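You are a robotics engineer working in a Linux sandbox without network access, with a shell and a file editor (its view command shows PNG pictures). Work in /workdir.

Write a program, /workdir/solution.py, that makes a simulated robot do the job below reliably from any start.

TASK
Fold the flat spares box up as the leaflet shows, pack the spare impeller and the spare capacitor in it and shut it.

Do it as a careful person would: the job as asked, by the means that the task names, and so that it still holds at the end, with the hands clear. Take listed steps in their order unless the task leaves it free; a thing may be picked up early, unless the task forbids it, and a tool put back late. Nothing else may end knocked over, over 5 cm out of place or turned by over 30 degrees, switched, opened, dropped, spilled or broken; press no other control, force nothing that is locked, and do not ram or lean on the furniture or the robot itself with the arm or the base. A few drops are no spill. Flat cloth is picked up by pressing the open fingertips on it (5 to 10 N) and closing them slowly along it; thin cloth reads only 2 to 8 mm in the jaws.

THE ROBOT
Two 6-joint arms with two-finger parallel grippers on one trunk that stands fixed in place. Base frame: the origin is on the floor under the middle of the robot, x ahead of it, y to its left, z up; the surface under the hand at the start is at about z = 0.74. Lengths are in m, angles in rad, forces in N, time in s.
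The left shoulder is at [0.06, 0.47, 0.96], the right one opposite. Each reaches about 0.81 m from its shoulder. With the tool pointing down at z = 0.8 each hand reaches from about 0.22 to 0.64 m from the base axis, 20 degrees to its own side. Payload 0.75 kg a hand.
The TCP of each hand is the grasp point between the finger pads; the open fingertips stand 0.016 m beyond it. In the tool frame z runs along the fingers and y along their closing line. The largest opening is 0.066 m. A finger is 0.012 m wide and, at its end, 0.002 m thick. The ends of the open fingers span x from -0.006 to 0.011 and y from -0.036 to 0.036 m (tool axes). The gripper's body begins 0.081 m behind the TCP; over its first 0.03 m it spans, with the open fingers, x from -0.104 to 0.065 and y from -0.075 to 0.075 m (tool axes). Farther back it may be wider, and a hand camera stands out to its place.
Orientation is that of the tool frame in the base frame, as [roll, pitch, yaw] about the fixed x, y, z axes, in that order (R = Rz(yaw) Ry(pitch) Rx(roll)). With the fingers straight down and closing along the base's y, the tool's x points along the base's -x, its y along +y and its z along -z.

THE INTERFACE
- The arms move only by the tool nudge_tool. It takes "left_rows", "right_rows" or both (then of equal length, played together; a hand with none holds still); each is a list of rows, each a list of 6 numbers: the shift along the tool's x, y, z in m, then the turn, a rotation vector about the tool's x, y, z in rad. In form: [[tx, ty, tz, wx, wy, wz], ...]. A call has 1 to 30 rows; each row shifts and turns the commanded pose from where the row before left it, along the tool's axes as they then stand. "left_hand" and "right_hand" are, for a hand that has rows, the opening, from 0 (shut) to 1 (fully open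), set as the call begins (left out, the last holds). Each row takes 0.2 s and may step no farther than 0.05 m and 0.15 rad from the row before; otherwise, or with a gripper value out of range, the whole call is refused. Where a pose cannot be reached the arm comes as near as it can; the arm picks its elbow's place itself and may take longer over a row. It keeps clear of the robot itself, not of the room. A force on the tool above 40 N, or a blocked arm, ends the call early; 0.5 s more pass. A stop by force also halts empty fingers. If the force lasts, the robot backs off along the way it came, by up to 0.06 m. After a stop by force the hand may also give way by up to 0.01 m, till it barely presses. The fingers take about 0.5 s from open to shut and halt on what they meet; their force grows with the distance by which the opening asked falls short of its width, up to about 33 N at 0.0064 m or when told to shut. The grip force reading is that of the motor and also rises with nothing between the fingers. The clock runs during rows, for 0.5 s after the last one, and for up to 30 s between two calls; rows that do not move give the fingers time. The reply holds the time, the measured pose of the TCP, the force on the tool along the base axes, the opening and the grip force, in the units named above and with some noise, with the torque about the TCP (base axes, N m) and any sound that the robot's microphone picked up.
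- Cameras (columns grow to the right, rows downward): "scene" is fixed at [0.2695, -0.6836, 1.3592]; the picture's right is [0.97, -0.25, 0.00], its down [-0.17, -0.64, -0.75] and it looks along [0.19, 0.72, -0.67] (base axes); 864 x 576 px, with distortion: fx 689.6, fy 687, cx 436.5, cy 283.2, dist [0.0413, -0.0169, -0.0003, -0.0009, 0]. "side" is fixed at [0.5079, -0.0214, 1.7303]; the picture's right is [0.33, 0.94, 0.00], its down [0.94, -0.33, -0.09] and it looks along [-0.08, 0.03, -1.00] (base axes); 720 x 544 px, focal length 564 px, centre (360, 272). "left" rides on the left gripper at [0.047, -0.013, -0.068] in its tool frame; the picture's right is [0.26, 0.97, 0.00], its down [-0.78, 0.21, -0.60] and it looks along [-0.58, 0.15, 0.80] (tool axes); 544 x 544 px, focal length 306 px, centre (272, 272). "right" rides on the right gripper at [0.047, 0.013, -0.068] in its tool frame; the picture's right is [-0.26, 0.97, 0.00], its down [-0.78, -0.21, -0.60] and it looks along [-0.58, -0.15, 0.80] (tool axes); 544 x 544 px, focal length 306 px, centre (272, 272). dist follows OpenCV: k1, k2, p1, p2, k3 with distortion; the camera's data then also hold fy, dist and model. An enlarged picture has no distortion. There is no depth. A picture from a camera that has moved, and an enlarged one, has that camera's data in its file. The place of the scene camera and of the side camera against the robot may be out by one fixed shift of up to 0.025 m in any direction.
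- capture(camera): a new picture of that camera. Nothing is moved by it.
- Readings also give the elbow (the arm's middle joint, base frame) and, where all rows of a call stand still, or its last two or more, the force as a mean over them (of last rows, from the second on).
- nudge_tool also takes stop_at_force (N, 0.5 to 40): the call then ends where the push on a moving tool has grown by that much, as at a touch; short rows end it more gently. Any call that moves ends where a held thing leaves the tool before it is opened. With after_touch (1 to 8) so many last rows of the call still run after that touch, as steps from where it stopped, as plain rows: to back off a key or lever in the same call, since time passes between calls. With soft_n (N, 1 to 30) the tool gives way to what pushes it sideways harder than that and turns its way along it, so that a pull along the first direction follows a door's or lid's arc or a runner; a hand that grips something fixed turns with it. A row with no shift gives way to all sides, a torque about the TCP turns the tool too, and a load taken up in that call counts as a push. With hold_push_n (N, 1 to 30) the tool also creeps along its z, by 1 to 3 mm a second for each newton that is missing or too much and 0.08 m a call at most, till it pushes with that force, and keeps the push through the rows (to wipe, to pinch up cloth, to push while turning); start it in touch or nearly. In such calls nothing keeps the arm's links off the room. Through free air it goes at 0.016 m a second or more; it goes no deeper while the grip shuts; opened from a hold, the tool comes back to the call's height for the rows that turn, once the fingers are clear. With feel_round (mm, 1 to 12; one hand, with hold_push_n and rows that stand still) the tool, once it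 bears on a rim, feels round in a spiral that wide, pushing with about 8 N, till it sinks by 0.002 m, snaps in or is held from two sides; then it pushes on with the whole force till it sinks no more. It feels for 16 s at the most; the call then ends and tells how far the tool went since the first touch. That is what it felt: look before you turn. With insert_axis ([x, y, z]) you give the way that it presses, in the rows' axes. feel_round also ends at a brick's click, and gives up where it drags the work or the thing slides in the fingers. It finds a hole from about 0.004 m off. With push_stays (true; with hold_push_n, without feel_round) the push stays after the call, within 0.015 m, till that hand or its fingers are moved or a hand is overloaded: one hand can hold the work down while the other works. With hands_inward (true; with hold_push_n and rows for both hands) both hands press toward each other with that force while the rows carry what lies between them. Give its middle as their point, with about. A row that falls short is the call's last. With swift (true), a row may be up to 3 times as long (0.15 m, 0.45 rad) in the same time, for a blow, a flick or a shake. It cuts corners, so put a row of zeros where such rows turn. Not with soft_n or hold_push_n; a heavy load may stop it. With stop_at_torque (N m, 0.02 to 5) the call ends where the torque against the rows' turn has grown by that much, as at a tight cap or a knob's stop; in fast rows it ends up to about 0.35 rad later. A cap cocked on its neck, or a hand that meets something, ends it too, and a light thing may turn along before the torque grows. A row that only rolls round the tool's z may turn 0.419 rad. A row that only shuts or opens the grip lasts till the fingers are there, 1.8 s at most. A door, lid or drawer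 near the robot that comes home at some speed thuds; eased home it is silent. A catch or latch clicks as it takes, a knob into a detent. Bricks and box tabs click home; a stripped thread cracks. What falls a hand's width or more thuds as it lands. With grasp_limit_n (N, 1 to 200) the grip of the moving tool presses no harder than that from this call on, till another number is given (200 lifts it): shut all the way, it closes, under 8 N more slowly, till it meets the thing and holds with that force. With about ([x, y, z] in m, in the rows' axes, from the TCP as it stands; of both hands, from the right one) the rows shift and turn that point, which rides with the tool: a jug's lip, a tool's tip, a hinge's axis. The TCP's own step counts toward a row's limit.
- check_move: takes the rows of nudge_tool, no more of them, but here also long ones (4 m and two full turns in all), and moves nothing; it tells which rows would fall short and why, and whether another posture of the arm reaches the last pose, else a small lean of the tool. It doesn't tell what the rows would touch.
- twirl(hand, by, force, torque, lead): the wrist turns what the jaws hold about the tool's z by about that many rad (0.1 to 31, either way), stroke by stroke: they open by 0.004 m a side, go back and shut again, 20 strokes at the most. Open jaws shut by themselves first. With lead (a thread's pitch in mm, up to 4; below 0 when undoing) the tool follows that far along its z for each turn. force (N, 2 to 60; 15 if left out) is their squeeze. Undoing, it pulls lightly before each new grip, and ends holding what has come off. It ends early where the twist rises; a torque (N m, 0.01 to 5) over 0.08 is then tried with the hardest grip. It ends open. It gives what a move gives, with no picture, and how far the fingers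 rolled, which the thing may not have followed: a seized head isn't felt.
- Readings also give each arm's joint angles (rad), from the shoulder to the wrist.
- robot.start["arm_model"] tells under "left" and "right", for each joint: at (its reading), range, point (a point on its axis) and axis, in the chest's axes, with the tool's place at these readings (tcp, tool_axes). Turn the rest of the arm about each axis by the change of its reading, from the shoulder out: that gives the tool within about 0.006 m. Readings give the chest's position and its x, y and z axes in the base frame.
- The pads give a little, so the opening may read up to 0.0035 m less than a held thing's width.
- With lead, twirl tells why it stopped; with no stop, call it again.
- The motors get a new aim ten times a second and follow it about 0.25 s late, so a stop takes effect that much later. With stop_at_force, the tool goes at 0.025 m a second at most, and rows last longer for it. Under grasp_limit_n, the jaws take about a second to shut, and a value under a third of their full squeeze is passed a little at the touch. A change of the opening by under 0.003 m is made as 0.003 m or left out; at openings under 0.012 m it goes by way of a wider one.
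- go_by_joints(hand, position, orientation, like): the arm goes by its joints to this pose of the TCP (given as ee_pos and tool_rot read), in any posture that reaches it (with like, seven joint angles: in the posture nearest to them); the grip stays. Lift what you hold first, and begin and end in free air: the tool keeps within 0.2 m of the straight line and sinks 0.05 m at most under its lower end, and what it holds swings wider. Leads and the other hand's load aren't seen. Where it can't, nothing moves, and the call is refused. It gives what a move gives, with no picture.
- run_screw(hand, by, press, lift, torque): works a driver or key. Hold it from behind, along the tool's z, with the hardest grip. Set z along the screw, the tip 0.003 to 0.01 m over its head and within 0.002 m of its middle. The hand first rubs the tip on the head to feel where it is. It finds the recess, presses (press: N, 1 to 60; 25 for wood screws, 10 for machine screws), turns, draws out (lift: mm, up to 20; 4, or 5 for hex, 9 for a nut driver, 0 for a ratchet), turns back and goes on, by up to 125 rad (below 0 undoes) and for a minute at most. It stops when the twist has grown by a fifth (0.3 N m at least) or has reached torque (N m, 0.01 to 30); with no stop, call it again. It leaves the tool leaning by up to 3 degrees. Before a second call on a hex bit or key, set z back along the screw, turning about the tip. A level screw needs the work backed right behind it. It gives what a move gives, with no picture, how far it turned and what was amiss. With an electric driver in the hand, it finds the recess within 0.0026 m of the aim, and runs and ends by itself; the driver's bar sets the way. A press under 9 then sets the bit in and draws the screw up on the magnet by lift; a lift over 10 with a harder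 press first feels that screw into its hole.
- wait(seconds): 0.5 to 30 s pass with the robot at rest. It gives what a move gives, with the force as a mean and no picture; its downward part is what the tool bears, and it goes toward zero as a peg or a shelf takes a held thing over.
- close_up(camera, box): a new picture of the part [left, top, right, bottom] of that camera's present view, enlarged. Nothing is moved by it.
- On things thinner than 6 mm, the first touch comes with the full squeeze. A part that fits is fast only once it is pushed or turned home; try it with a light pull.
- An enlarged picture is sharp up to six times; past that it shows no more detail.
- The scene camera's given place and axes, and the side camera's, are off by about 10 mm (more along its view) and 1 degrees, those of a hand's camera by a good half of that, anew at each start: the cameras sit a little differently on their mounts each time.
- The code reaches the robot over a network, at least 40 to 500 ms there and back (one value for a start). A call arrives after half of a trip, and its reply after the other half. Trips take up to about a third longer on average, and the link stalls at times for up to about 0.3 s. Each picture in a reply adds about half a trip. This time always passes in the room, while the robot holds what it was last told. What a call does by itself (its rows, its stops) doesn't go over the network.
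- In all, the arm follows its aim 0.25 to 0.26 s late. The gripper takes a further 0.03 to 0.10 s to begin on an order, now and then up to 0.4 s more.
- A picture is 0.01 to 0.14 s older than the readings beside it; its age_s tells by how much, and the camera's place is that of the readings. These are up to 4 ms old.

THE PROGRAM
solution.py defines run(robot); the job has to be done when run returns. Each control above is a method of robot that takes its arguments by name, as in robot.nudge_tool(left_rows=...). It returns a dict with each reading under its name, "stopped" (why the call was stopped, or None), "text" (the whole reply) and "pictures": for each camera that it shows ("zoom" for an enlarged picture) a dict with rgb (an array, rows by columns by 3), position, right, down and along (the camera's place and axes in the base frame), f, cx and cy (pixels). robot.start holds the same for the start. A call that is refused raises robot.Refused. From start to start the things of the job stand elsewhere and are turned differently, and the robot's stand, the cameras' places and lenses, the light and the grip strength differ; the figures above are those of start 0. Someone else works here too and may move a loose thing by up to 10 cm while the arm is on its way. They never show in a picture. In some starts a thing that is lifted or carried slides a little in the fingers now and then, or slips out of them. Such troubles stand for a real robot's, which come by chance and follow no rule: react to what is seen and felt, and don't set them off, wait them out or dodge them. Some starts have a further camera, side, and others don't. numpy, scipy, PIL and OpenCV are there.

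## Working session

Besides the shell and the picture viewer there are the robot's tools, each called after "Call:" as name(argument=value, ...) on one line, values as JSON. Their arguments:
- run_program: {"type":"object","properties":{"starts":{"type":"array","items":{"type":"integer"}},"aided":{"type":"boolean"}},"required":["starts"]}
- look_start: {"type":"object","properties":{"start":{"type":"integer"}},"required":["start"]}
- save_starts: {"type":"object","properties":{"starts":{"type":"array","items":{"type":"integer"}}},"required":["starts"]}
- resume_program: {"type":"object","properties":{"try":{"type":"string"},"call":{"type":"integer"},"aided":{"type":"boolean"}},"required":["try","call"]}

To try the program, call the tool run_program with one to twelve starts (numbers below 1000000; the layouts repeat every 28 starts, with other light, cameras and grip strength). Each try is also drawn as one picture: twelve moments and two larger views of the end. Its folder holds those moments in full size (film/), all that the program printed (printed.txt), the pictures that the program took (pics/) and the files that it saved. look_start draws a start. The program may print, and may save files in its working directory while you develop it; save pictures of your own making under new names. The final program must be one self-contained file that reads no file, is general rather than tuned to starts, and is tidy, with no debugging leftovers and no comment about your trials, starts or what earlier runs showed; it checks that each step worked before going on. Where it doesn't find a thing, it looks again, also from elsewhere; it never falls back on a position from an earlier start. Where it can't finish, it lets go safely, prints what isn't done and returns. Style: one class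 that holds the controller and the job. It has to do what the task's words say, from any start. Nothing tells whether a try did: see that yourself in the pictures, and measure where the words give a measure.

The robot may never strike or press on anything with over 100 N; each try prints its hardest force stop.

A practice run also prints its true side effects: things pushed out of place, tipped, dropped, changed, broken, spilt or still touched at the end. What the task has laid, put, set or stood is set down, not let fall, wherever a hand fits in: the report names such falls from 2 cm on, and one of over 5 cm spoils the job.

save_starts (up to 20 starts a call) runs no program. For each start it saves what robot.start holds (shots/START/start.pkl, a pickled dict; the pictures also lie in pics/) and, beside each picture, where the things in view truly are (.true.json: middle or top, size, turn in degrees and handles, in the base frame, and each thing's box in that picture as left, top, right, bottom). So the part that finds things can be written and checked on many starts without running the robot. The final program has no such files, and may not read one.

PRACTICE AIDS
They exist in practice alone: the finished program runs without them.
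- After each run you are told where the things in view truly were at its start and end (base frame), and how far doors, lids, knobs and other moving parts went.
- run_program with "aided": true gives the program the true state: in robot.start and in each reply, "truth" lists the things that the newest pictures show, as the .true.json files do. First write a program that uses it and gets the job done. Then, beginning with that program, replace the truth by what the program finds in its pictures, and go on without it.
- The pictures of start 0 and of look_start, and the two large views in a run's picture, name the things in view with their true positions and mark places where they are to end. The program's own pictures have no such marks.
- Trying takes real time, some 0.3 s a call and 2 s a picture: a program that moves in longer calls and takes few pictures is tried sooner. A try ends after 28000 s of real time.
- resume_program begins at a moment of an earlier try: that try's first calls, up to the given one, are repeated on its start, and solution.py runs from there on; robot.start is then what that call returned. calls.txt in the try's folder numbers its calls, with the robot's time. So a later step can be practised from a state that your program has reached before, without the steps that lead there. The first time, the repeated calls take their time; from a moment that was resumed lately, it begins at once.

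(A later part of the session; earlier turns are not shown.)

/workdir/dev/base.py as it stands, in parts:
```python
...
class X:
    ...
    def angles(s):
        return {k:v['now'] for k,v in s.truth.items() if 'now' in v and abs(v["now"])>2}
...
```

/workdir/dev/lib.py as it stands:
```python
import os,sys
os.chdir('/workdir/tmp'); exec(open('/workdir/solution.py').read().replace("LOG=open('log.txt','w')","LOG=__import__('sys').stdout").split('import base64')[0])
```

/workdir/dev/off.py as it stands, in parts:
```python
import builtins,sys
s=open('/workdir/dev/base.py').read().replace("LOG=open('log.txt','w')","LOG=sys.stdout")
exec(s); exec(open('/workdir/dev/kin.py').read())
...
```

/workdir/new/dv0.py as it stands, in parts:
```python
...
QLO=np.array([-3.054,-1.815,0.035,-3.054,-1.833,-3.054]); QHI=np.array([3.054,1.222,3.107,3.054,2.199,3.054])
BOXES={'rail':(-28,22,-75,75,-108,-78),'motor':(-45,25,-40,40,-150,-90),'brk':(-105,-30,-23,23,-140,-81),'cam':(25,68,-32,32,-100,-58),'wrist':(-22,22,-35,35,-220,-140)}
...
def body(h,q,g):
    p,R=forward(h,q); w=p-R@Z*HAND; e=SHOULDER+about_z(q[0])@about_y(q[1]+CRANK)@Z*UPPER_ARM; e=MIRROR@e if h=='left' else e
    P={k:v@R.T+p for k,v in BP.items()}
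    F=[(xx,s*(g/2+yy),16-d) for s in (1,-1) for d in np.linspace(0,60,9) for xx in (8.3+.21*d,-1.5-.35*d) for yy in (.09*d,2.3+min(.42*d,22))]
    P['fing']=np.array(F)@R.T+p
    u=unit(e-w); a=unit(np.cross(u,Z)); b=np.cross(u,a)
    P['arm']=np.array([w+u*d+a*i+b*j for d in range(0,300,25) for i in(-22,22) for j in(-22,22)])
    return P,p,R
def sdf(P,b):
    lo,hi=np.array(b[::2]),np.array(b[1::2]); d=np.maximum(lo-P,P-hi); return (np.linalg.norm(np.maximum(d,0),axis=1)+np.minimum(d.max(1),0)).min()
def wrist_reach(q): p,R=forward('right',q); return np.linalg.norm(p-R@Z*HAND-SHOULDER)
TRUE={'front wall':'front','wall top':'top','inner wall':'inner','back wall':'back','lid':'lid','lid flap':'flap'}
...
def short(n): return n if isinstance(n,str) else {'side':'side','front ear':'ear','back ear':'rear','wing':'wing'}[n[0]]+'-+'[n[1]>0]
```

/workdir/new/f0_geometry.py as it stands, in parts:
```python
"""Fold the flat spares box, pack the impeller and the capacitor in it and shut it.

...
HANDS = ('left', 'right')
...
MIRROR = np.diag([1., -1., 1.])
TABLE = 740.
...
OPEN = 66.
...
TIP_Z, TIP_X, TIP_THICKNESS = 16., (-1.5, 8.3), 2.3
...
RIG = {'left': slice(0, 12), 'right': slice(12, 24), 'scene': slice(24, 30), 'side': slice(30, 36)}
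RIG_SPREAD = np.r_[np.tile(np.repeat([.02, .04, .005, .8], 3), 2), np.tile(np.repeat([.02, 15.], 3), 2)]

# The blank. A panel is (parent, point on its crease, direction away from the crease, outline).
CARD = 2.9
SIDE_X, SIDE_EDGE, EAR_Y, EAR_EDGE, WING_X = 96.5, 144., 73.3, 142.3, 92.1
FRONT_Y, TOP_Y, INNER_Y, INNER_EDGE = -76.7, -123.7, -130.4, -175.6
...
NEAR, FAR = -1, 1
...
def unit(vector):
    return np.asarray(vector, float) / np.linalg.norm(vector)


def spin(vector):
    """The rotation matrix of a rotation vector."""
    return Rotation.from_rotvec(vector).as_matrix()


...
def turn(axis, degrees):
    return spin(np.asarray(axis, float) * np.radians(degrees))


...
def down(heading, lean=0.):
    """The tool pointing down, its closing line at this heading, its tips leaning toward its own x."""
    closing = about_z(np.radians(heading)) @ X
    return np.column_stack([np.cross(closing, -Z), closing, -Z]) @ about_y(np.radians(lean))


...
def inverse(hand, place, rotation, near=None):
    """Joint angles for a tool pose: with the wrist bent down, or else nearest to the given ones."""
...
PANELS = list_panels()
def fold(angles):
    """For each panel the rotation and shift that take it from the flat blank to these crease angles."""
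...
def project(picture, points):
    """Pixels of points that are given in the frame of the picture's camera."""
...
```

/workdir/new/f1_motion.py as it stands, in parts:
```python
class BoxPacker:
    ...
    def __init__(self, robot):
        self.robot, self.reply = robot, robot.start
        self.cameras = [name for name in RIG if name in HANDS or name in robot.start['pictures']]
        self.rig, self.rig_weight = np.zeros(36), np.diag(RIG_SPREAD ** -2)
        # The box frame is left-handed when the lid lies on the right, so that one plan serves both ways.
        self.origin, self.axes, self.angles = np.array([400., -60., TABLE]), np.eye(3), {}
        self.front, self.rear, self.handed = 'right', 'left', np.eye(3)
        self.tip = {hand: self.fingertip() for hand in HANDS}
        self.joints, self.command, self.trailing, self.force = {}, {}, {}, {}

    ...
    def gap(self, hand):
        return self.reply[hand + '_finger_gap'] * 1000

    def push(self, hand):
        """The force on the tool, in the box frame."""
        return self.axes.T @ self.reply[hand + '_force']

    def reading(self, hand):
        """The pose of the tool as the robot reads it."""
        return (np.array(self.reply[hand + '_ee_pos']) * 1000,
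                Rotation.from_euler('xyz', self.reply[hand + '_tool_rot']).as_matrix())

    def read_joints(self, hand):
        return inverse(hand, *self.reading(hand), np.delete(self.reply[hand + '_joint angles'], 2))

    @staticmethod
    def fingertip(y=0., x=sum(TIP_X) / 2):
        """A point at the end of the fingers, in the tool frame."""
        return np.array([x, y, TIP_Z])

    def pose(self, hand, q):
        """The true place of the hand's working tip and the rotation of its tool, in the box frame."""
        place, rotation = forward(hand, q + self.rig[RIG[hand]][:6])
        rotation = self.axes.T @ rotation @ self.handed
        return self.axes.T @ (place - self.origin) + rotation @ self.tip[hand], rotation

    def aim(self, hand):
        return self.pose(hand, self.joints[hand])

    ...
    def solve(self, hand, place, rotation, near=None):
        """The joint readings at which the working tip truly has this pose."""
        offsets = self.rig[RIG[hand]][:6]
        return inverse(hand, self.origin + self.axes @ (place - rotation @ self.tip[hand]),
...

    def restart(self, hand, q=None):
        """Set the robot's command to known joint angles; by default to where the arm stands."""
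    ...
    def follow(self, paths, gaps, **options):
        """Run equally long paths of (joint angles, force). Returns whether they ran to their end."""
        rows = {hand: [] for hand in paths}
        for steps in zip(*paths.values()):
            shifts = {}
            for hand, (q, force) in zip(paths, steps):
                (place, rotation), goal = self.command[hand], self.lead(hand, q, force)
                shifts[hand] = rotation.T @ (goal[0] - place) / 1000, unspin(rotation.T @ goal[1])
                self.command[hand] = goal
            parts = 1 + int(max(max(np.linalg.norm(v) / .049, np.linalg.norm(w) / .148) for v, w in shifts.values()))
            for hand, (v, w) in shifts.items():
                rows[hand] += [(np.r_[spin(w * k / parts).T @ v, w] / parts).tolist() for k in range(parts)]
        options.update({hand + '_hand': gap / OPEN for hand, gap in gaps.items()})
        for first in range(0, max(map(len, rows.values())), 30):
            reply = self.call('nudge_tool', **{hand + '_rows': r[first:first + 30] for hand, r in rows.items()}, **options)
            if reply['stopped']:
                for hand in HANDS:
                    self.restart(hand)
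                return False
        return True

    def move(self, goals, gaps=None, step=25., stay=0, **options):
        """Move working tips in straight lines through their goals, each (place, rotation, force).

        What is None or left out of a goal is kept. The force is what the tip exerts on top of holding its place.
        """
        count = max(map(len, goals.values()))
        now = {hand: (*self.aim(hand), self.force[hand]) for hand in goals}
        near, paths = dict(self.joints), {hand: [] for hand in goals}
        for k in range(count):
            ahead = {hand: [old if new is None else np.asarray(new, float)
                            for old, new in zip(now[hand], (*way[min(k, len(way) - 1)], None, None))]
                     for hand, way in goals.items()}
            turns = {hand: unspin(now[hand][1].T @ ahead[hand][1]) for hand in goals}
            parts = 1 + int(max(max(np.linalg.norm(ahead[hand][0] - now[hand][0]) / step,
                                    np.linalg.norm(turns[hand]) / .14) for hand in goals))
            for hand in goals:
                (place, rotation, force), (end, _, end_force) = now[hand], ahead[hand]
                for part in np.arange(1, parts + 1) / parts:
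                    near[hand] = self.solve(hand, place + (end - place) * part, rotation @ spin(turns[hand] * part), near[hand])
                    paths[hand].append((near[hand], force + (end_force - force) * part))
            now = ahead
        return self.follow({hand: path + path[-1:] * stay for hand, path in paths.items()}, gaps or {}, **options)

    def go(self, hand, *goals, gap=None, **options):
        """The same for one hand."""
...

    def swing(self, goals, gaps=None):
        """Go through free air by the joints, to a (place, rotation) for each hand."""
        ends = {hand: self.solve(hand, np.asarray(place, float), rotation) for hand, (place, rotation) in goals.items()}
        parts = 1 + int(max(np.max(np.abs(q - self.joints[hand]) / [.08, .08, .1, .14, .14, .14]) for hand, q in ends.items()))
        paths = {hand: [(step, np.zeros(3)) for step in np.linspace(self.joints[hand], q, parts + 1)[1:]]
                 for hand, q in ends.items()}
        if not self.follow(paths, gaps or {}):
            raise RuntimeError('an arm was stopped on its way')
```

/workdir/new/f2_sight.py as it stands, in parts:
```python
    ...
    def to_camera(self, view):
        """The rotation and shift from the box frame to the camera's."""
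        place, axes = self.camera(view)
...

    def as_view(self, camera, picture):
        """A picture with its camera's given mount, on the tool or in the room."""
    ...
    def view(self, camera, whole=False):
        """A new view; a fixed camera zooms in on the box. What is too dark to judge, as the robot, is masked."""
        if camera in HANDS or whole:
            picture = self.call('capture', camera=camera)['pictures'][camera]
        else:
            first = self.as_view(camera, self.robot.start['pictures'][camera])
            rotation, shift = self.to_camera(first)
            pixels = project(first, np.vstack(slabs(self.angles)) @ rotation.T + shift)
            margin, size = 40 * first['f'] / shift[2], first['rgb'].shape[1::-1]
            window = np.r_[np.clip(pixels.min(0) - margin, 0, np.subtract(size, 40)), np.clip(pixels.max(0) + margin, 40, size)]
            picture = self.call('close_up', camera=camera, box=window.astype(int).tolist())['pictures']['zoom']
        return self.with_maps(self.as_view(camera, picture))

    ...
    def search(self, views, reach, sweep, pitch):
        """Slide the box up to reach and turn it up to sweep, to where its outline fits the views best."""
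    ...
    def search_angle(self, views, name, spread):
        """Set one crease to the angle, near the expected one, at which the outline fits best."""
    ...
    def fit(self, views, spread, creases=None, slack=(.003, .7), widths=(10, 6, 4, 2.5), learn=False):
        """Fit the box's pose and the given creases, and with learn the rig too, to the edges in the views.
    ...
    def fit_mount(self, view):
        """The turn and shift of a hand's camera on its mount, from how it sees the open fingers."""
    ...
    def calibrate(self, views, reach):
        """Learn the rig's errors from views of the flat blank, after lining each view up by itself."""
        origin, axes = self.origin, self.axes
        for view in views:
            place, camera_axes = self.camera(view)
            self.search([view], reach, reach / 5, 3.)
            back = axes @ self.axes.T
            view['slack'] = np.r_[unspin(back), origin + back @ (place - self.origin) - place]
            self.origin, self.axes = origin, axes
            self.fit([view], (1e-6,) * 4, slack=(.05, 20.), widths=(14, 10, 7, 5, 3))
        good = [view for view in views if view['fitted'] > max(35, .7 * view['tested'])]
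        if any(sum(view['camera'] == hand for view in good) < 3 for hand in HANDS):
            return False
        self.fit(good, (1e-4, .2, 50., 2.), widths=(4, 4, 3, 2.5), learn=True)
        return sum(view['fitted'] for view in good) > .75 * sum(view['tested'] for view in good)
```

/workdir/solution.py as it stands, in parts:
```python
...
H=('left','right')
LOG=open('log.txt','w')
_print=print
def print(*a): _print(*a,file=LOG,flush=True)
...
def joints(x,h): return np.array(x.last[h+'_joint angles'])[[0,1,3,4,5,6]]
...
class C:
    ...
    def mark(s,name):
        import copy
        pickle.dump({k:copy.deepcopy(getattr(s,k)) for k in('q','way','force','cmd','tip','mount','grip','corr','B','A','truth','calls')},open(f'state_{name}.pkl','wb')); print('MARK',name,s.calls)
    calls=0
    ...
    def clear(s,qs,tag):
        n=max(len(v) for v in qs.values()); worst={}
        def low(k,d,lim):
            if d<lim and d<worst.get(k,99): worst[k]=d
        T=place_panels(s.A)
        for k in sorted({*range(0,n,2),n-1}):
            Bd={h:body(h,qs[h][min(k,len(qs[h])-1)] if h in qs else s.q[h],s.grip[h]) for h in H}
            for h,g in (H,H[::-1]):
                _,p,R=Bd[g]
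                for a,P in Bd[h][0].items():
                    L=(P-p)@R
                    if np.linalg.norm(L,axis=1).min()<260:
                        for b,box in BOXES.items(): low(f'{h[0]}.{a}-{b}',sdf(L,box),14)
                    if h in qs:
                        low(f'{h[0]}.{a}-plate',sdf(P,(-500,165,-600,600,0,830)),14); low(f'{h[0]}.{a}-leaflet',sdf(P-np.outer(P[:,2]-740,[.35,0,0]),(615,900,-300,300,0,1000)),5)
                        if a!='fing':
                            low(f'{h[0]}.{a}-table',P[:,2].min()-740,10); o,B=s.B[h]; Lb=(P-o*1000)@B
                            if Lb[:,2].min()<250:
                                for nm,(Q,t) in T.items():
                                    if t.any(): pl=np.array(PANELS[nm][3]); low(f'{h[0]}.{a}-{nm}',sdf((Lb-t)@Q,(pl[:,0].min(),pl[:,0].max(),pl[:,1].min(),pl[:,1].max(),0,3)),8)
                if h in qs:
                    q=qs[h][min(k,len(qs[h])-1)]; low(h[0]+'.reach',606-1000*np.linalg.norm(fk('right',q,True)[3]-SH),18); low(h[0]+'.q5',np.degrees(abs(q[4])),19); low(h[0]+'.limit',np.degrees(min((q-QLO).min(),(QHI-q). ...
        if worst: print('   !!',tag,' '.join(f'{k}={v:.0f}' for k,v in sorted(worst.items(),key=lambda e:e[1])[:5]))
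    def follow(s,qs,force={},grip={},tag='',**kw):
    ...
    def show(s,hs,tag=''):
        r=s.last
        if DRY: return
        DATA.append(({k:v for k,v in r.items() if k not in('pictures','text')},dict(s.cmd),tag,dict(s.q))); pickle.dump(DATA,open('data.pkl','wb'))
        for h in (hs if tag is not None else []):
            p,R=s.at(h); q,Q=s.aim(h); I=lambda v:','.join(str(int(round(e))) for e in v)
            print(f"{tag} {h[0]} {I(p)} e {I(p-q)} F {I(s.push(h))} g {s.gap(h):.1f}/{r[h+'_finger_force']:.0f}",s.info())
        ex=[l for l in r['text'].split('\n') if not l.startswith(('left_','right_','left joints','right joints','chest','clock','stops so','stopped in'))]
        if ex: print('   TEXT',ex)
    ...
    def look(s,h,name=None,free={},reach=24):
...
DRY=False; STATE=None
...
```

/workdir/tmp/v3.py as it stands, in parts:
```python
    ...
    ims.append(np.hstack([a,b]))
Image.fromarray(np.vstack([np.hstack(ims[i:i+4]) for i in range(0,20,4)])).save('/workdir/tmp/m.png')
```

```bash
cd /workdir; python - <<'E'
p='new/f0_geometry.py'; s=open(p).read()
s=s.replace("""# The blank. A panel""","""# Poses of the right hand, mirrored for the left, that show the rig's errors: place, heading, tilts about x and y.
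SURVEY = (340, -140, 250, 90, 0, 15)
CALIBRATION = ((400, 20, 130, 330, 40, 20), (340, 0, 100, 60, -20, -30), (380, -180, 160, 90, 30, 30),
               (360, -180, 130, 180, -30, -20), (320, -180, 160, 120, 40, -10), (420, -40, 100, 210, 30, 20),
               (420, -120, 130, 270, 20, -20), (380, -20, 100, 300, -20, -30))
ASIDE = (330, -340, 230, 90, 0, 0)

# The blank. A panel""")
open(p,'w').write(s)
p='new/f1_motion.py'; s=open(p).read()
s=s.replace('''        ends = {hand: self.solve(hand, np.asarray(place, float), rotation) for hand, (place, rotation) in goals.items()}
''','''        self.swing_joints({hand: self.solve(hand, np.asarray(place, float), rotation)
                           for hand, (place, rotation) in goals.items()}, gaps)

    def swing_joints(self, ends, gaps=None):
''')
s+='''    @staticmethod
    def posture(x, y, z, heading, about_x, about_y):
        """Joint angles, the same for either arm, of a pose of the right hand over the bench."""
        return inverse('right', np.array([x, y, TABLE + z]), turn(X, about_x) @ turn(Y, about_y) @ down(heading))

'''
open(p,'w').write(s)
p='new/f2_sight.py'; s=open(p).read()
s=s.replace('''        return sum(view['fitted'] for view in good) > .75 * sum(view['tested'] for view in good)
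''','''        return self.fits(good) and max(np.linalg.norm(view['slack'][3:]) for view in good) < 3

    @staticmethod
    def fits(views):
        return sum(view['fitted'] for view in views) > max(50, .7 * sum(view['tested'] for view in views))

    def survey(self):
        """Views from all cameras, with the hands high over the bench."""
        self.swing_joints({hand: self.posture(*SURVEY) for hand in HANDS}, {hand: OPEN for hand in HANDS})
        return [self.view(camera, whole=True) for camera in self.cameras]

    def find_blank(self):
        """Find the flat blank, learn the rig's errors on it and see which hand stands at which end."""
        for hand in HANDS:
            self.restart(hand)
        for _ in range(3):
            self.rig, self.rig_weight = np.zeros(36), np.diag(RIG_SPREAD ** -2)
            self.origin, self.axes = np.array([420., -60., TABLE]), np.eye(3)
            views = self.survey()
            self.search(views, 220., 180., 12.)
            self.search(views, 18., 5., 3.)
            views = [view for view in views if view['camera'] in HANDS]
            for hand, other in (HANDS, HANDS[::-1]):
                self.swing_joints({hand: self.posture(*SURVEY), other: self.posture(*ASIDE)})
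                for pose in CALIBRATION:
                    self.swing_joints({hand: self.posture(*pose)})
                    views.append(self.view(hand))
                self.rig[RIG[hand]][6:] = np.median([self.fit_mount(view) for view in views[-5:]], 0)
                self.swing_joints({hand: self.posture(*ASIDE)})
            self.swing_joints({hand: self.posture(*ASIDE) for hand in HANDS})
            if self.calibrate(views + [self.view(camera) for camera in self.cameras if camera not in HANDS], 42.):
                break
        else:
            raise RuntimeError('the flat blank was not found')
        self.table = self.origin[2]
        if self.axes[1, 1] < 0:
            self.axes = self.axes @ np.diag([-1., 1., 1.])
            self.front, self.rear, self.handed = 'left', 'right', MIRROR

    def track(self, views, creases, reach):
        """Update the box's pose and the named creases from views, or leave all as it was if they do not fit."""
        before = self.origin, self.axes, dict(self.angles)
        if reach > 30:
            self.search(views, reach, 30., 10.)
        self.search(views, 16., 5., 2.5)
        for name, spread in creases.items():
            if spread > 4:
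                self.search_angle(views, name, spread)
        errors = self.fit(views, (.005, .03, 5., 1.), {name: min(spread, 5.) for name, spread in creases.items()})
        if not self.fits(views) or errors[2] > .008 or errors[3:5].max() > 1.3:
            self.origin, self.axes, self.angles = before
            return False
        self.origin[2] = self.table
        self.axes = spin(np.cross(self.axes[:, 2], Z)) @ self.axes
        return True

    def locate(self, creases=None, retreat=True):
        """Look for the box where it is expected, then farther off, then, if the hands may leave, from above.

        creases names the angles to be measured, each with its expected error.
        """
        creases = {**{name: 2. for name, angle in self.angles.items() if angle}, **(creases or {})}
        if self.track([self.view(camera) for camera in self.cameras], creases, 0):
            return True
        if self.track([self.view(camera, whole=True) for camera in self.cameras], creases, 120.):
            return True
        if not retreat:
            return False
        self.move({hand: [(self.aim(hand)[0] * (X + Y) + Z * max(130, self.aim(hand)[0][2]),)] for hand in HANDS})
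        views = self.survey()
        if self.track(views, creases, 0) or self.track(views, {name: 3 * spread for name, spread in creases.items()}, 120.):
            return False
        raise RuntimeError('the box is not where or as it should be')
''')
open(p,'w').write(s)
E
sed -i "s/self.origin, self.axes, self.angles = np.array(\[400., -60., TABLE\]), np.eye(3), {}/self.origin, self.axes, self.angles, self.table = np.array([420., -60., TABLE]), np.eye(3), {}, TABLE/" new/f1_motion.py
cat > new/f3_hands.py <<'E'
    # ------------------------------------------------------------------ small skills

    def approach(self, goals, gaps=None, creases=None):
        """Bring hands to poses over the box, and aim again after a fresh look."""
        for _ in range(3):
            self.swing(goals, gaps)
            if self.locate(creases) and all(np.linalg.norm(self.aim(hand)[0] - place) < 15 for hand, (place, _) in goals.items()):
                return
        raise RuntimeError('the box could not be seen from the working pose')

    def park(self, hand):
        self.swing({hand: ((-60, 300, 170), down(0, -10)) if hand == self.rear else ((-60, -230, 170), down(180, -10))})

    def rise(self, hand, height=80., gap=None):
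        """Take the force off a hand and lift it straight up."""
        place = self.aim(hand)[0]
        self.go(hand, (place + 4 * Z, None, (0, 0, 0)), (place + height * Z,), gap=gap)

    def press(self, hand, force):
        """Trim the downward push of a hand that rests on the box."""
        for _ in range(3):
            missing = force - (self.push(hand)[2] - 4)
            if abs(missing) < 3:
                return
            self.go(hand, (None, None, self.force[hand] - Z * np.clip(missing, -8, 9)))

    def hold_down(self, hand, spot, rotation, force):
        """Pin the box to the bench with both open fingertips."""
        self.tip[hand] = self.fingertip(x=TIP_X[int(rotation[2, 0] < 0)])
        self.approach({hand: ((*spot, 85), rotation)}, {hand: OPEN})
        self.go(hand, ((*spot, 12), rotation))
        self.go(hand, ((*spot, CARD), rotation, -7 * Z), step=3)
        self.press(hand, force)

    def way_to(self, x, y):
        """The shift and turn, in the box frame, that bring the box square to this place on the bench."""
        square = self.axes.T @ self.handed
        return (self.axes.T @ (self.handed @ [x, y, self.table] - self.origin),
                np.degrees(np.arctan2(square[1, 0], square[0, 0])))

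    def expect(self, shift, angle):
        """Note that the box has been moved by this much."""
        self.origin, self.axes = self.origin + self.axes @ shift, self.axes @ turn(Z, angle)

    def carry(self, hand, x, y):
        """Slide the box that the hand holds to a place on the bench."""
        (shift, angle), (place, rotation) = self.way_to(x, y), self.aim(hand)
        if self.go(hand, *[(shift * k + turn(Z, angle * k) @ place, turn(Z, angle * k) @ rotation)
                           for k in (.25, .5, .75, 1)], step=12):
            self.expect(shift, angle)

    def holds_card(self, hand):
        return .8 < self.gap(hand) < 4.5

E
cat > new/f4_tray.py <<'E'
    # ------------------------------------------------------------------ folding the tray

    def place_blank(self, x, y):
        """Drag the blank, with a fingertip of each hand on it, to where both hands reach all of it."""
        spots = {self.front: np.array([0., -100., CARD]), self.rear: np.array([0., 200., CARD])}
        tools = {self.front: down(180, -20), self.rear: down(0, -20)}
        for _ in range(5):
            shift, angle = self.way_to(x, y)
            if np.linalg.norm(shift) < 8 and abs(angle) < 2.5:
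                return
            self.tip = {hand: self.fingertip(x=TIP_X[1]) for hand in HANDS}
            self.approach({hand: (spots[hand] + 70 * Z, tools[hand]) for hand in HANDS}, {hand: OPEN for hand in HANDS})
            shift, angle = self.way_to(x, y)
            self.move({hand: [(spots[hand] + 11 * Z, tools[hand])] for hand in HANDS}, {hand: 0 for hand in HANDS})
            self.move({hand: [(spots[hand], None, -8 * Z)] for hand in HANDS}, step=4)
            ways = {hand: [shift * k + turn(Z, angle * k) @ spots[hand] for k in (.25, .5, .75, 1)] for hand in HANDS}
            self.move({hand: [(place, None, 5 * unit(way[-1] - spots[hand]) - 8 * Z) for place in way]
                       for hand, way in ways.items()}, step=8)
            self.move({hand: [(way[-1] + 6 * Z, None, (0, 0, 0)), (way[-1] + 70 * Z,)] for hand, way in ways.items()},
                      {hand: 0 for hand in HANDS})
            self.expect(shift, angle)
            self.locate()
        raise RuntimeError('the blank could not be slid into reach')

    def grip_ear_edges(self, side, lean):
        """Take a flat back ear by its long edges: one fingertip outside it, the other in the slit beside it."""
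        hand, out, upright, gap = self.rear, side * X, down(0, lean), 42.6

        def at(outside, z, roll=8., force=None):
            return out * (EAR_EDGE + outside) + (0, 100, z), turn(side * Y, roll) @ upright, force

        for _ in range(4):
            self.tip[hand] = self.fingertip(side * gap / 2, TIP_X[1])
            self.approach({hand: at(6, 70)[:2]}, {hand: gap})
            self.go(hand, at(6, 20))
            self.go(hand, at(6, 8), at(6, 0, force=-2 * Z), step=4)
            z = self.place(hand)[2]
            self.go(hand, at(5, z + .4, force=(0, 0, 0)), at(-3, z + .4), at(-5, z - .5), step=2)
            outside = self.place(hand) @ out - EAR_EDGE
            self.go(hand, at(outside - 1, z, 8, -2 * out - 3 * Z),
                    *[at(outside - 2, z, roll, -2 * out - 7 * Z) for roll in (6, 4, 2, 0, -1)], stay=1)
            self.go(hand, at(outside - 1, z, 0, -7 * Z), gap=0, stay=3)
            if 37 < self.gap(hand) < 43:
                self.tip[hand] = self.fingertip(-side * 21., TIP_X[1])
                return
            self.rise(hand, 60)
        raise RuntimeError('a back ear could not be gripped')

    def start_side(self, side, lean, next_place):
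        """Crease a side wall by its ear far enough to get a finger under it, and slide the blank on."""
        hand = self.rear
        for _ in range(3):
            self.grip_ear_edges(side, lean)
            place, rotation = self.aim(hand)
            hinge = np.array([place[0] - 3.9 * side, 0, CARD / 2])
            if self.go(hand, *[(hinge + turn(-side * Y, a) @ (place + 2 * Z - hinge) + Z * min(a, 10) / 5,
                                turn(-side * Y, a) @ (rotation if a < 3 else down(0, -10)), (0, 0, 0))
                               for a in np.linspace(0, 52, 11)], stay=1):
                self.carry(hand, *next_place)
            place = self.aim(hand)[0]
            self.go(hand, (), (place + 8 * Z,), (place + (-5 * side, 0, 30),), (place + (-5 * side, 0, 70),), gap=52)
            self.angles['side', side] = 22.
            self.locate({('side', side): 10.})
            if self.angles['side', side] > 15:
                return
        raise RuntimeError('a side wall would not lift')

    def overfold(self, hand, hinge, out, upright, width):
        """Push a raised flap over almost flat and hold it there, so that it springs back to about square."""
        self.tip[hand] = self.fingertip(np.sign(upright[:, 1] @ out) * OPEN / 2, TIP_X[1])
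        size = width / 47.5

        def at(outside, z, roll=0.):
            return hinge + out * outside * size + Z * z * size, turn(np.cross(out, Z), roll) @ upright

        self.swing({hand: (hinge + out * (width + 4.5) + 85 * Z, upright)}, {hand: OPEN})
        self.go(hand, (hinge + out * (width + 4.5) + 30 * Z,), (hinge + out * (width + 4.5) + 6 * Z,))
        self.go(hand, at(44, 6), at(39, 14), at(32, 22, 2), at(23, 28, 4), at(12, 30, 6), at(0, 30, 8),
                at(-22, 31, 10), at(-31, 27, 10), at(-35, 20, 10), at(-38, 15, 10), step=6, stay=1)
        for k in range(6):
            self.go(hand, (None, None, self.force[hand] - Z * np.clip(22 - self.push(hand)[2], -6, 6)), stay=7)
            if k > 2 and self.place(hand)[2] < 16 * size:
                break
        self.call('wait', seconds=4)
        self.go(hand, (*at(-30, 28, 8), (0, 0, 0)), at(-22, 36, 4), at(-5, 55), (hinge + 80 * Z,), step=12)

    def fold_sides(self):
        self.place_blank(395, -10)
        self.start_side(FAR, -22, (415, -10))
        self.start_side(NEAR, -10, (385, -30))
        self.park(self.rear)
        self.hold_down(self.front, (0, -50), down(0, 30), 14)
        for side in (NEAR, FAR):
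            self.overfold(self.rear, np.array([side * SIDE_X, 55, 0]), side * X, down(0, -20), SIDE_EDGE - SIDE_X)
            self.angles.update({('side', side): 91., ('front ear', side): -31., ('back ear', side): -31.})
        self.rise(self.front)
        self.locate({name: 6. for name in self.angles})

    def fold_ear(self, hand, side, end):
        """Pinch an ear from above and twist it well past square. end is -1 at the front and 1 at the back."""
        name = ('front ear' if end < 0 else 'back ear', side)
        hinge = np.array([side * SIDE_X, end * EAR_Y, 35.])
        self.tip[hand] = self.fingertip()

        def at(angle, upright, above=0.):
            twist = turn(Z, side * end * angle)
            return hinge + twist @ Y * end * 36 + above * Z, twist @ upright

        def roll_needed(upright):
            first = last = self.solve(hand, *at(start, upright))
            for angle in range(0, 161, 20):
                last = self.solve(hand, *at(angle, upright), last)
            return max(abs(first[5]), abs(last[5]))

        start = self.angles.get(name, 0.) + 6
        upright = min((down(0), down(180)), key=roll_needed)
        self.swing({hand: at(start, upright, 50)}, {hand: 48})
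        self.go(hand, at(start, upright))
        self.go(hand, gap=0, stay=3)
        done = self.holds_card(hand) and self.go(hand, *[at(a, upright) for a in np.linspace(start, 160, 24)[1:]], stay=1)
        if done:
            self.call('wait', seconds=2.5)
            done = self.holds_card(hand) and self.go(hand, *[at(a, upright) for a in np.linspace(160, 92, 10)[1:]])
        place = self.aim(hand)[0]
        self.go(hand, (), (place + 3 * Z,), (place + 25 * Z,), (place + 55 * Z,), gap=26)
        if done:
            self.angles[name] = 89.
        return done

    def fold_front_ears(self):
        self.hold_down(self.rear, (0, 170), down(0, -15), 8)
        for side in (NEAR, FAR):
            self.fold_ear(self.front, side, -1)
            self.locate(retreat=False)
        self.rise(self.rear)
        self.locate()

    def raise_front(self):
        """Lift the blank by a side wall, slide a finger under the front wall's edge and crease that wall upward."""
        hand, holder = self.front, self.rear
        self.tip[holder], self.tip[hand] = self.fingertip(), self.fingertip(-28.)
        wall, upright = np.array([-SIDE_X, 40., 28.]), down(0, -20)
        under, fork = np.array([0., -156., 14.]), turn(X, 52) @ down(90)
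        self.approach({holder: (wall + 55 * Z, upright), hand: (under + (0, -50, 25), fork)}, {holder: 44, hand: 56})
        self.go(holder, (wall, upright))
        self.go(holder, gap=0, stay=3)
        self.move({holder: [(wall + (18, 0, 62), turn(Y, 18) @ upright)], hand: [(under - 45 * Y, fork)]}, step=10)
        self.go(hand, (under,), step=10)
        self.go(holder, (wall, upright), step=10)
        self.go(holder, (), (wall + 5 * Z,), (wall + 60 * Z,), (wall + (60, 30, 80),), gap=40)
        self.hold_down(holder, (0, 30), down(180, 38), 14)

        def at(angle, radius=76.):
            return np.array([0, FRONT_Y - 1.5, CARD / 2]) + turn(X, -angle) @ Y * -radius, fork

        self.go(hand, *[at(a) for a in (20, 30, 40, 50)], *[at(a, 72) for a in (60, 70, 80, 90, 96)], step=8, stay=1)
        self.call('wait', seconds=5)
        self.go(hand, *[at(a, 72) for a in (80, 65, 50)], (at(50, 72)[0] - 40 * fork[:, 2],))
        self.angles['front'] = 51.
        self.locate({'front': 6., 'top': 3., 'inner': 3.}, retreat=False)

    def roll_inner_wall(self):
        """Roll the inner wall over the ears with one finger, then squeeze both walls till the tabs click."""
        hand, gap = self.front, 40.
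        self.tip[hand] = self.fingertip(gap / 2 + 1)

        def at(front, top, inner, radius, tilt, force=None):
            rotation, shift = fold({'front': front, 'top': top, 'inner': inner})['inner']
            return rotation @ (0, INNER_Y - radius, 0) + shift, turn(X, tilt) @ down(90), force

        self.go(hand, ((0, -175, 95), turn(X, 45) @ down(90)), ((0, -175, 70),), gap=gap)
        self.go(hand, *[at(f, 0, 0, 24, 45) for f in (48, 62, 76, 88)], step=8)
        self.snapshot('s1')
        self.go(hand, at(90, 12, 4, 24, 42, 7 * Y), at(90, 30, 4, 25, 40, 7 * Y - 3 * Z), at(90, 50, 4, 26, 36, 4 * Y - 5 * Z), step=4)
        self.go(hand, at(89, 70, 4, 28, 32, Y - 6 * Z), at(89, 90, 4, 30, 26, -7 * Z), step=4)
        self.snapshot('s2')
        self.go(hand, at(89, 92, 20, 30, 18, -2 * Y - 9 * Z), at(89, 92, 40, 30, 8, -4 * Y - 7 * Z), step=4)
        self.snapshot('s3')
        self.tip[hand] = self.fingertip()
        self.go(hand, ((0, -70, 22), turn(X, 3) @ down(90), -3 * Z), ((0, -73.4, 17), down(90)), gap=0, step=3, stay=5, grasp_limit_n=30)
        self.snapshot('s4')
        self.go(hand, (None, None, (0, 0, 0)), ((0, -73.4, 22),), ((0, -73.4, 80),), gap=40, grasp_limit_n=200)
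        self.snapshot('s5')

E
cat > new/dv1.py <<'E'
LOG=open('log.txt','w'); DRY=False; STATE=None
def log(*a): print(*a,file=LOG,flush=True)
I=lambda v:','.join(str(int(round(e))) for e in v)
class Dev(BoxPacker):
    calls=0; quiet=False
    def __init__(s,robot,state=None):
        super().__init__(robot); s.truth={}; s.oldA={}; s.oldP=''; s.grip={h:66 for h in HANDS}; s.first=robot.start['pictures']; s.note(robot.start)
        if state: s.__dict__.update(state); robot.start['pictures']=s.first
    def note(s,r):
        for t in r.get('truth',[]) or []: s.truth[t['name'].replace('flat spares box','').strip()]=t
    def call(s,name,**kw):
        s.calls+=1; r=super().call(name,**kw); s.note(r)
        if r.get('stopped'): log('STOP',r['stopped'][:150])
        if name in('nudge_tool','wait'):
            ex=[l[:200] for l in r['text'].split('\n') if l and not l.startswith(('left_','right_','left joints','right joints','chest','clock','stops so','stopped in'))]
            if ex: log('   TEXT',ex)
        return r
    def mark(s,name):
        if DRY: return
        d={k:v for k,v in s.__dict__.items() if k not in('robot','reply')}; d['calls']=s.calls
        d['first']={c:{**p,'rgb':np.zeros((*p['rgb'].shape[:2],0),'u1')} for c,p in s.first.items()}
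        pickle.dump(d,open(f'state_{name}.pkl','wb')); log('MARK',name,s.calls)
    def trueA(s):
        f=lambda n:n if isinstance(n,str) or s.front=='right' else (n[0],-n[1])
        return {f(TRUE[k]):v['now'] for k,v in s.truth.items() if k in TRUE}
    def info(s):
        if '' not in s.truth: return ''
        t=s.truth['']; A=s.trueA(); ch={k:v for k,v in A.items() if abs(v-s.oldA.get(k,0))>1.5}; s.oldA.update(ch)
        now=f"@{I(np.array(t['centre'])*1000)} {t['yaw']:.0f} {t['tilt']}"; old=s.oldP; s.oldP=now
        return '| '+' '.join(f'{short(k)}={v:.0f}' for k,v in ch.items())+(' '+now if now!=old else '')
    def where(s):
        f=sys._getframe(2)
        while f.f_code.co_name in('go','move','swing','swing_joints','follow','track','locate'): f=f.f_back
        return f.f_code.co_name[:11]+':'+str(f.f_lineno-f.f_code.co_firstlineno)
    def follow(s,paths,gaps,**kw):
        s.grip.update(gaps); tag=s.where()
        if DRY: s.clear({h:[q for q,_ in v] for h,v in paths.items()},tag)
        ok=super().follow(paths,gaps,**kw)
        if not DRY and not s.quiet and not tag.startswith(('find_bl','survey','approach','park')):
            for h in paths: p=s.place(h); log(f"{tag} {h[0]} {I(p)} e{I(p-s.aim(h)[0])} F{I(s.push(h))} g{s.gap(h):.1f}",s.info())
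        return ok
    def track(s,views,creases,reach):
        o,A=s.origin.copy(),dict(s.angles); ok=super().track(views,creases,reach); T=s.trueA()
        e=f"err {I(s.origin[:2]-np.array(s.truth['']['centre'][:2])*1000)} {(np.degrees(np.arctan2(s.axes[0,1],s.axes[1,1]))+s.truth['']['yaw']+180)%360-180:.1f}" if '' in s.truth else ''
        log('  see',s.where(),s.calls,'ok' if ok else 'FAIL',' '.join(f"{v['fitted']}/{v['tested']}" for v in views),'moved',I((s.origin-o)[:2]),e,' '.join(f'{short(k)}={s.angles.get(k,0):.0f}({T.get(k,np.nan):.0f})' for k,v in creases.items() if v>2.5 or abs(s.angles.get(k,0)-T.get(k,s.angles.get(k,0)))>4),s.info())
        if not ok or getattr(s,'keep_views',False): pickle.dump((views,o,s.axes,A,s.rig,creases,T),open(f'see{s.calls:03d}.pkl','wb'))
        return ok
    def calibrate(s,views,reach):
        ok=super().calibrate(views,reach); log('calib',ok,' '.join(f"{v['fitted']}/{v['tested']}" for v in views),I(s.origin),s.info(),'slack',round(max(np.linalg.norm(v['slack'][3:]) for v in views),1))
        if not ok: pickle.dump((views,s.origin,s.axes,{},s.rig,{},{}),open(f'see{s.calls:03d}.pkl','wb'))
        return ok
    def locate(s,*a,**k): return True if DRY else super().locate(*a,**k)
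    def gap(s,h): return (40 if s.where().startswith('grip_ear') or sys._getframe(1).f_code.co_name=='grip_ear_edges' else 2) if DRY else super().gap(h)
    def press(s,*a):
        if not DRY: super().press(*a)
    def snapshot(s,name,P=(0,-60,30),half=120,cam='scene'):
        if DRY: return
        if cam in HANDS: Image.fromarray(s.call('capture',camera=cam)['pictures'][cam]['rgb']).save(name+'.png'); return
        v=s.as_view(cam,s.first[cam]); R,t=s.to_camera(v); c=R@P+t; u=project(v,c); k=v['f']*half/c[2]; Hh,W=v['rgb'].shape[:2]
        Image.fromarray(s.call('close_up',camera=cam,box=[int(max(0,u[0]-k*1.4)),int(max(0,u[1]-k)),int(min(W,u[0]+k*1.4)),int(min(Hh,u[1]+k))])['pictures']['zoom']['rgb']).save(name+'.png')
    def clear(s,qs,tag):
        n=max(len(v) for v in qs.values()); worst={}
        def low(k,d,lim):
            if d<lim and d<worst.get(k,99): worst[k]=d
        T=fold(s.angles)
        for k in sorted({*range(0,n,2),n-1}):
            Bd={h:body(h,qs[h][k] if h in qs else s.joints[h],s.grip[h]) for h in HANDS}
            for h,g in (HANDS,HANDS[::-1]):
                _,p,R=Bd[g]
                for a,P in Bd[h][0].items():
                    L=(P-p)@R
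                    if np.linalg.norm(L,axis=1).min()<260:
                        for b,box in BOXES.items(): low(f'{h[0]}.{a}-{b}',sdf(L,box),14)
                    if h in qs:
                        low(f'{h[0]}.{a}-plate',sdf(P,(-500,165,-600,600,0,830)),14); low(f'{h[0]}.{a}-leaflet',sdf(P-np.outer(P[:,2]-740,[.35,0,0]),(615,900,-300,300,0,1000)),5)
                        if a!='fing':
                            low(f'{h[0]}.{a}-table',P[:,2].min()-740,10); Lb=(P-s.origin)@s.axes
                            if Lb[:,2].min()<280:
                                for nm,(Q,t) in T.items():
                                    if t.any(): pl=PANELS[nm][3]; low(f'{h[0]}.{a}-{nm}',sdf((Lb-t)@Q,(pl[:,0].min(),pl[:,0].max(),pl[:,1].min(),pl[:,1].max(),0,3)),8)
                        elif tag.startswith(('find','appr','park','surv')): low(f'{h[0]}.fing-table',P[:,2].min()-740,25)
                if h in qs:
                    q=qs[h][k]; low(h[0]+'.reach',606-wrist_reach(q),14); low(h[0]+'.q5',np.degrees(abs(q[4])),17); low(h[0]+'.limit',np.degrees(min((q-QLO).min(),(QHI-q).min())),5)
        if worst: log('   !!',tag,' '.join(f'{k}={v:.0f}' for k,v in sorted(worst.items(),key=lambda e:e[1])[:4]))
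E
cat > new/dry.py <<'E'
import sys,os,pickle
os.chdir('/workdir/tmp'); src=open('/workdir/solution.py').read().replace("LOG=open('log.txt','w')","LOG=sys.stdout")
M={}; exec(src,M); M['DRY']=True
import numpy as np
from scipy.spatial.transform import Rotation as Rot
class Fake:
    Refused=RuntimeError
    def __init__(s):
        s.p={'left':(np.array([.34,.14,1.01]),M['down'](90)),'right':(np.array([.32,-.15,1.04]),M['down'](90))}; s.t=0
        if M['STATE']: s.p={h:(p/1000,R) for h,(p,R) in M['STATE']['command'].items()}
        s.start=s.rep()
    def rep(s):
        r={'stopped':None,'text':'','clock':s.t,'pictures':{}}
        for h,(p,R) in s.p.items():
            try: q=M['inverse'](h,p*1000,R)
            except RuntimeError: q=np.zeros(6); print('command out of reach',h)
            r.update({h+'_ee_pos':p,h+'_tool_rot':Rot.from_matrix(R).as_euler('xyz'),h+'_force':np.array([0,0,22.]),h+'_finger_gap':.066,h+'_finger_force':0,h+'_joint angles':np.insert(q,2,0)})
        return r
    def go_by_joints(s,hand,position,orientation,like=None): s.p[hand]=(np.array(position),Rot.from_euler('xyz',orientation).as_matrix()); s.t+=1; return s.rep()
    def wait(s,seconds): s.t+=seconds; return s.rep()
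    def nudge_tool(s,**kw):
        for h in s.p:
            p,R=s.p[h]
            for w in kw.get(h+'_rows',[]): p=p+R@w[:3]; R=R@M['spin'](w[3:]); n=len(kw[h+'_rows'])
            s.p[h]=(p,R)
        s.t+=0.2*n+0.7; return s.rep()
def find_blank(s):
    for h in M['HANDS']: s.restart(h)
    for h,o in (M['HANDS'],M['HANDS'][::-1]):
        s.swing_joints({h:s.posture(*M['SURVEY']),o:s.posture(*M['ASIDE'])})
        for p in M['CALIBRATION']+(M['ASIDE'],): s.swing_joints({h:s.posture(*p)})
    a=[float(v) for v in sys.argv[1:4]] or (387,-17,-14); s.origin=np.array([a[0],a[1],740.]); s.axes=M['turn'](M['Z'],a[2])
M['Dev'].find_blank=find_blank; M['Dev'].place=lambda s,h:s.aim(h)[0]
f=Fake(); M['run'](f); print('time',round(f.t))
E
cat > new/mk.sh <<'E'
#!/bin/sh
# mk.sh script.py [state.pkl]
cd /workdir/new; cat f[0-8]_*.py dv0.py dv1.py $1 > ../solution.py
[ -n "$2" ] && python -c "
import base64,sys,zlib
open('/workdir/solution.py','a').write('import base64,zlib\nSTATE=pickle.loads(zlib.decompress(base64.b64decode(%r)))\n'%base64.b64encode(zlib.compress(open('$2','rb').read())))"
python dry.py 2>&1 | tail -${N:-14}
E
chmod +x new/mk.sh
cat > new/x1.py <<'E'
def run(robot):
    x=Dev(robot,STATE); x.keep_views=True
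    x.find_blank(); x.mark('found'); x.quiet=True
    x.fold_sides(); x.mark('sides')
    x.fold_front_ears(); x.mark('ears'); x.quiet=False
    x.raise_front(); x.mark('raised')
    x.roll_inner_wall(); x.mark('front')
E
N=30 new/mk.sh x1.py
```

```text
Traceback (most recent call last):
  File "/workdir/new/dry.py", line 34, in <module>
    f=Fake(); M['run'](f); print('time',round(f.t))
              ~~~~~~~~^^^
  File "<string>", line 1034, in run
  File "<string>", line 828, in fold_sides
  File "<string>", line 800, in start_side
  File "<string>", line 370, in go
  File "<string>", line 361, in move
ValueError: not enough values to unpack (expected 3, got 2)
```

```bash
cd /workdir; sed -i 's/(\*way\[min(k, len(way) - 1)\], None, None))/(*way[min(k, len(way) - 1)], None, None, None))/' new/f1_motion.py; N=30 new/mk.sh x1.py
```

```text
   !! fold_ear:18 r.limit=3
   !! fold_ear:19 r.limit=3
   !! fold_ear:20 r.limit=3
time 309
```

```bash
cd /workdir; sed -i 's/start = self.angles.get(name, 0.) + 6/start = max(self.angles.get(name, 0.), -21.)/' new/f4_tray.py; N=30 new/mk.sh x1.py
```

```text
time 299
```

Call:
run_program(starts=[5], aided=true)

```text
start 5: the program ran to its end; ended at 379 s after 272 calls; force stops 0; side effects: sp box is still touched; picture: runs/051_start5/film.png
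truly, at the start (base frame, m): flat spares box middle [0.387, -0.017, 0.741], turned -14.0 degrees; spare impeller middle [0.534, -0.287, 0.752], turned -124.0 degrees; flat spares box inside top [0.387, -0.015, 0.743], turned -14.0 degrees; spare capacitor middle [0.41, 0.456, 0.752], turned 113.0 degrees; flat spares box inner wall middle [0.349, -0.166, 0.741], turned to 0.0 degrees (shut 90.0, open 0.0); flat spares box wall top middle [0.355, -0.14, 0.741], turned to -0.0 degrees (shut 90.0, open 0.0); flat spares box front wall middle [0.362, -0.114, 0.741], turned to -0.0 degrees (shut 90.0, open 0.0); flat spares box right front ear middle [0.478, -0.146, 0.741], turned to -0.0 degrees (shut 90.0, open 0.0); flat spares box left front ear middle [0.245, -0.087, 0.741], turned to -0.0 degrees (shut 90.0, open 0.0); flat spares box right side middle [0.503, -0.047, 0.741], turned to 0.0 degrees (shut 90.0, open 0.0); flat spares box left lid wing middle [0.329, 0.202, 0.741], turned to 0.0 degrees (shut 90.0, open 0.0); flat spares box left back ear middle [0.295, 0.109, 0.741], turned to 0.0 degrees (shut 90.0, open 0.0); flat spares box lid middle [0.435, 0.172, 0.741], turned to 0.0 degrees (shut 90.0, open 0.0); flat spares box left side middle [0.27, 0.012, 0.741], turned to 0.0 degrees (shut 90.0, open 0.0); flat spares box back wall middle [0.411, 0.08, 0.741], turned to -0.0 degrees (shut 90.0, open 0.0); flat spares box lid flap middle [0.457, 0.26, 0.741], turned to 0.0 degrees (shut 90.0, open 0.0)
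truly, at the end (base frame, m): flat spares box middle [0.366, 0.001, 0.741], turned -6.0 degrees; spare impeller middle [0.534, -0.287, 0.752], turned -124.0 degrees; flat spares box inside top [0.366, 0.003, 0.743], turned -6.0 degrees; spare capacitor middle [0.41, 0.456, 0.752], turned 113.0 degrees; flat spares box back wall middle [0.375, 0.101, 0.742], turned to 0.1 degrees (shut 90.0, open 0.0); flat spares box right front ear middle [0.426, -0.078, 0.765], turned to 89.4 degrees (shut 90.0, open 0.0); flat spares box front wall middle [0.356, -0.098, 0.742], turned to 0.0 degrees (shut 90.0, open 0.0); flat spares box left front ear middle [0.292, -0.065, 0.764], turned to 89.6 degrees (shut 90.0, open 0.0); flat spares box right side middle [0.462, -0.008, 0.765], turned to 89.5 degrees (shut 90.0, open 0.0); flat spares box left side middle [0.27, 0.011, 0.765], turned to 91.9 degrees (shut 90.0, open 0.0); flat spares box wall top middle [0.353, -0.125, 0.742], turned to 0.3 degrees (shut 90.0, open 0.0); flat spares box right back ear middle [0.488, 0.084, 0.765], turned to -39.6 degrees (shut 90.0, open 0.0); flat spares box left back ear middle [0.266, 0.107, 0.765], turned to -31.9 degrees (shut 90.0, open 0.0); flat spares box inner wall middle [0.351, -0.151, 0.742], turned to 0.6 degrees (shut 90.0, open 0.0); flat spares box lid middle [0.385, 0.196, 0.742], turned to -0.2 degrees (shut 90.0, open 0.0); flat spares box right lid wing middle [0.494, 0.188, 0.742], turned to 0.5 degrees (shut 90.0, open 0.0)
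truly, parts that move: flat spares box inner wall turns from 90 (shut) to 0 (open) degrees: 0 at the start, 0 to 2.4 on the way, 0.6 at the end; flat spares box wall top turns from 90 (shut) to 0 (open) degrees: -0 at the start, -0 to 3 on the way, 0.3 at the end; flat spares box front wall turns from 90 (shut) to 0 (open) degrees: -0 at the start, -0.9 to 6.6 on the way, 0 at the end; flat spares box right front ear turns from 90 (shut) to 0 (open) degrees: -0 at the start, -70.9 to 157.8 on the way, 89.4 at the end; flat spares box left front ear turns from 90 (shut) to 0 (open) degrees: -0 at the start, -59.8 to 158.1 on the way, 89.6 at the end; flat spares box right side turns from 90 (shut) to 0 (open) degrees: 0 at the start, -1.7 to 158.3 on the way, 89.5 at the end; flat spares box left lid wing turns from 90 (shut) to 0 (open) degrees: 0 at the start, 0 to 0.3 on the way, 0.3 at the end; flat spares box left back ear turns from 90 (shut) to 0 (open) degrees: 0 at the start, -59.8 to 1.1 on the way, -31.9 at the end
```

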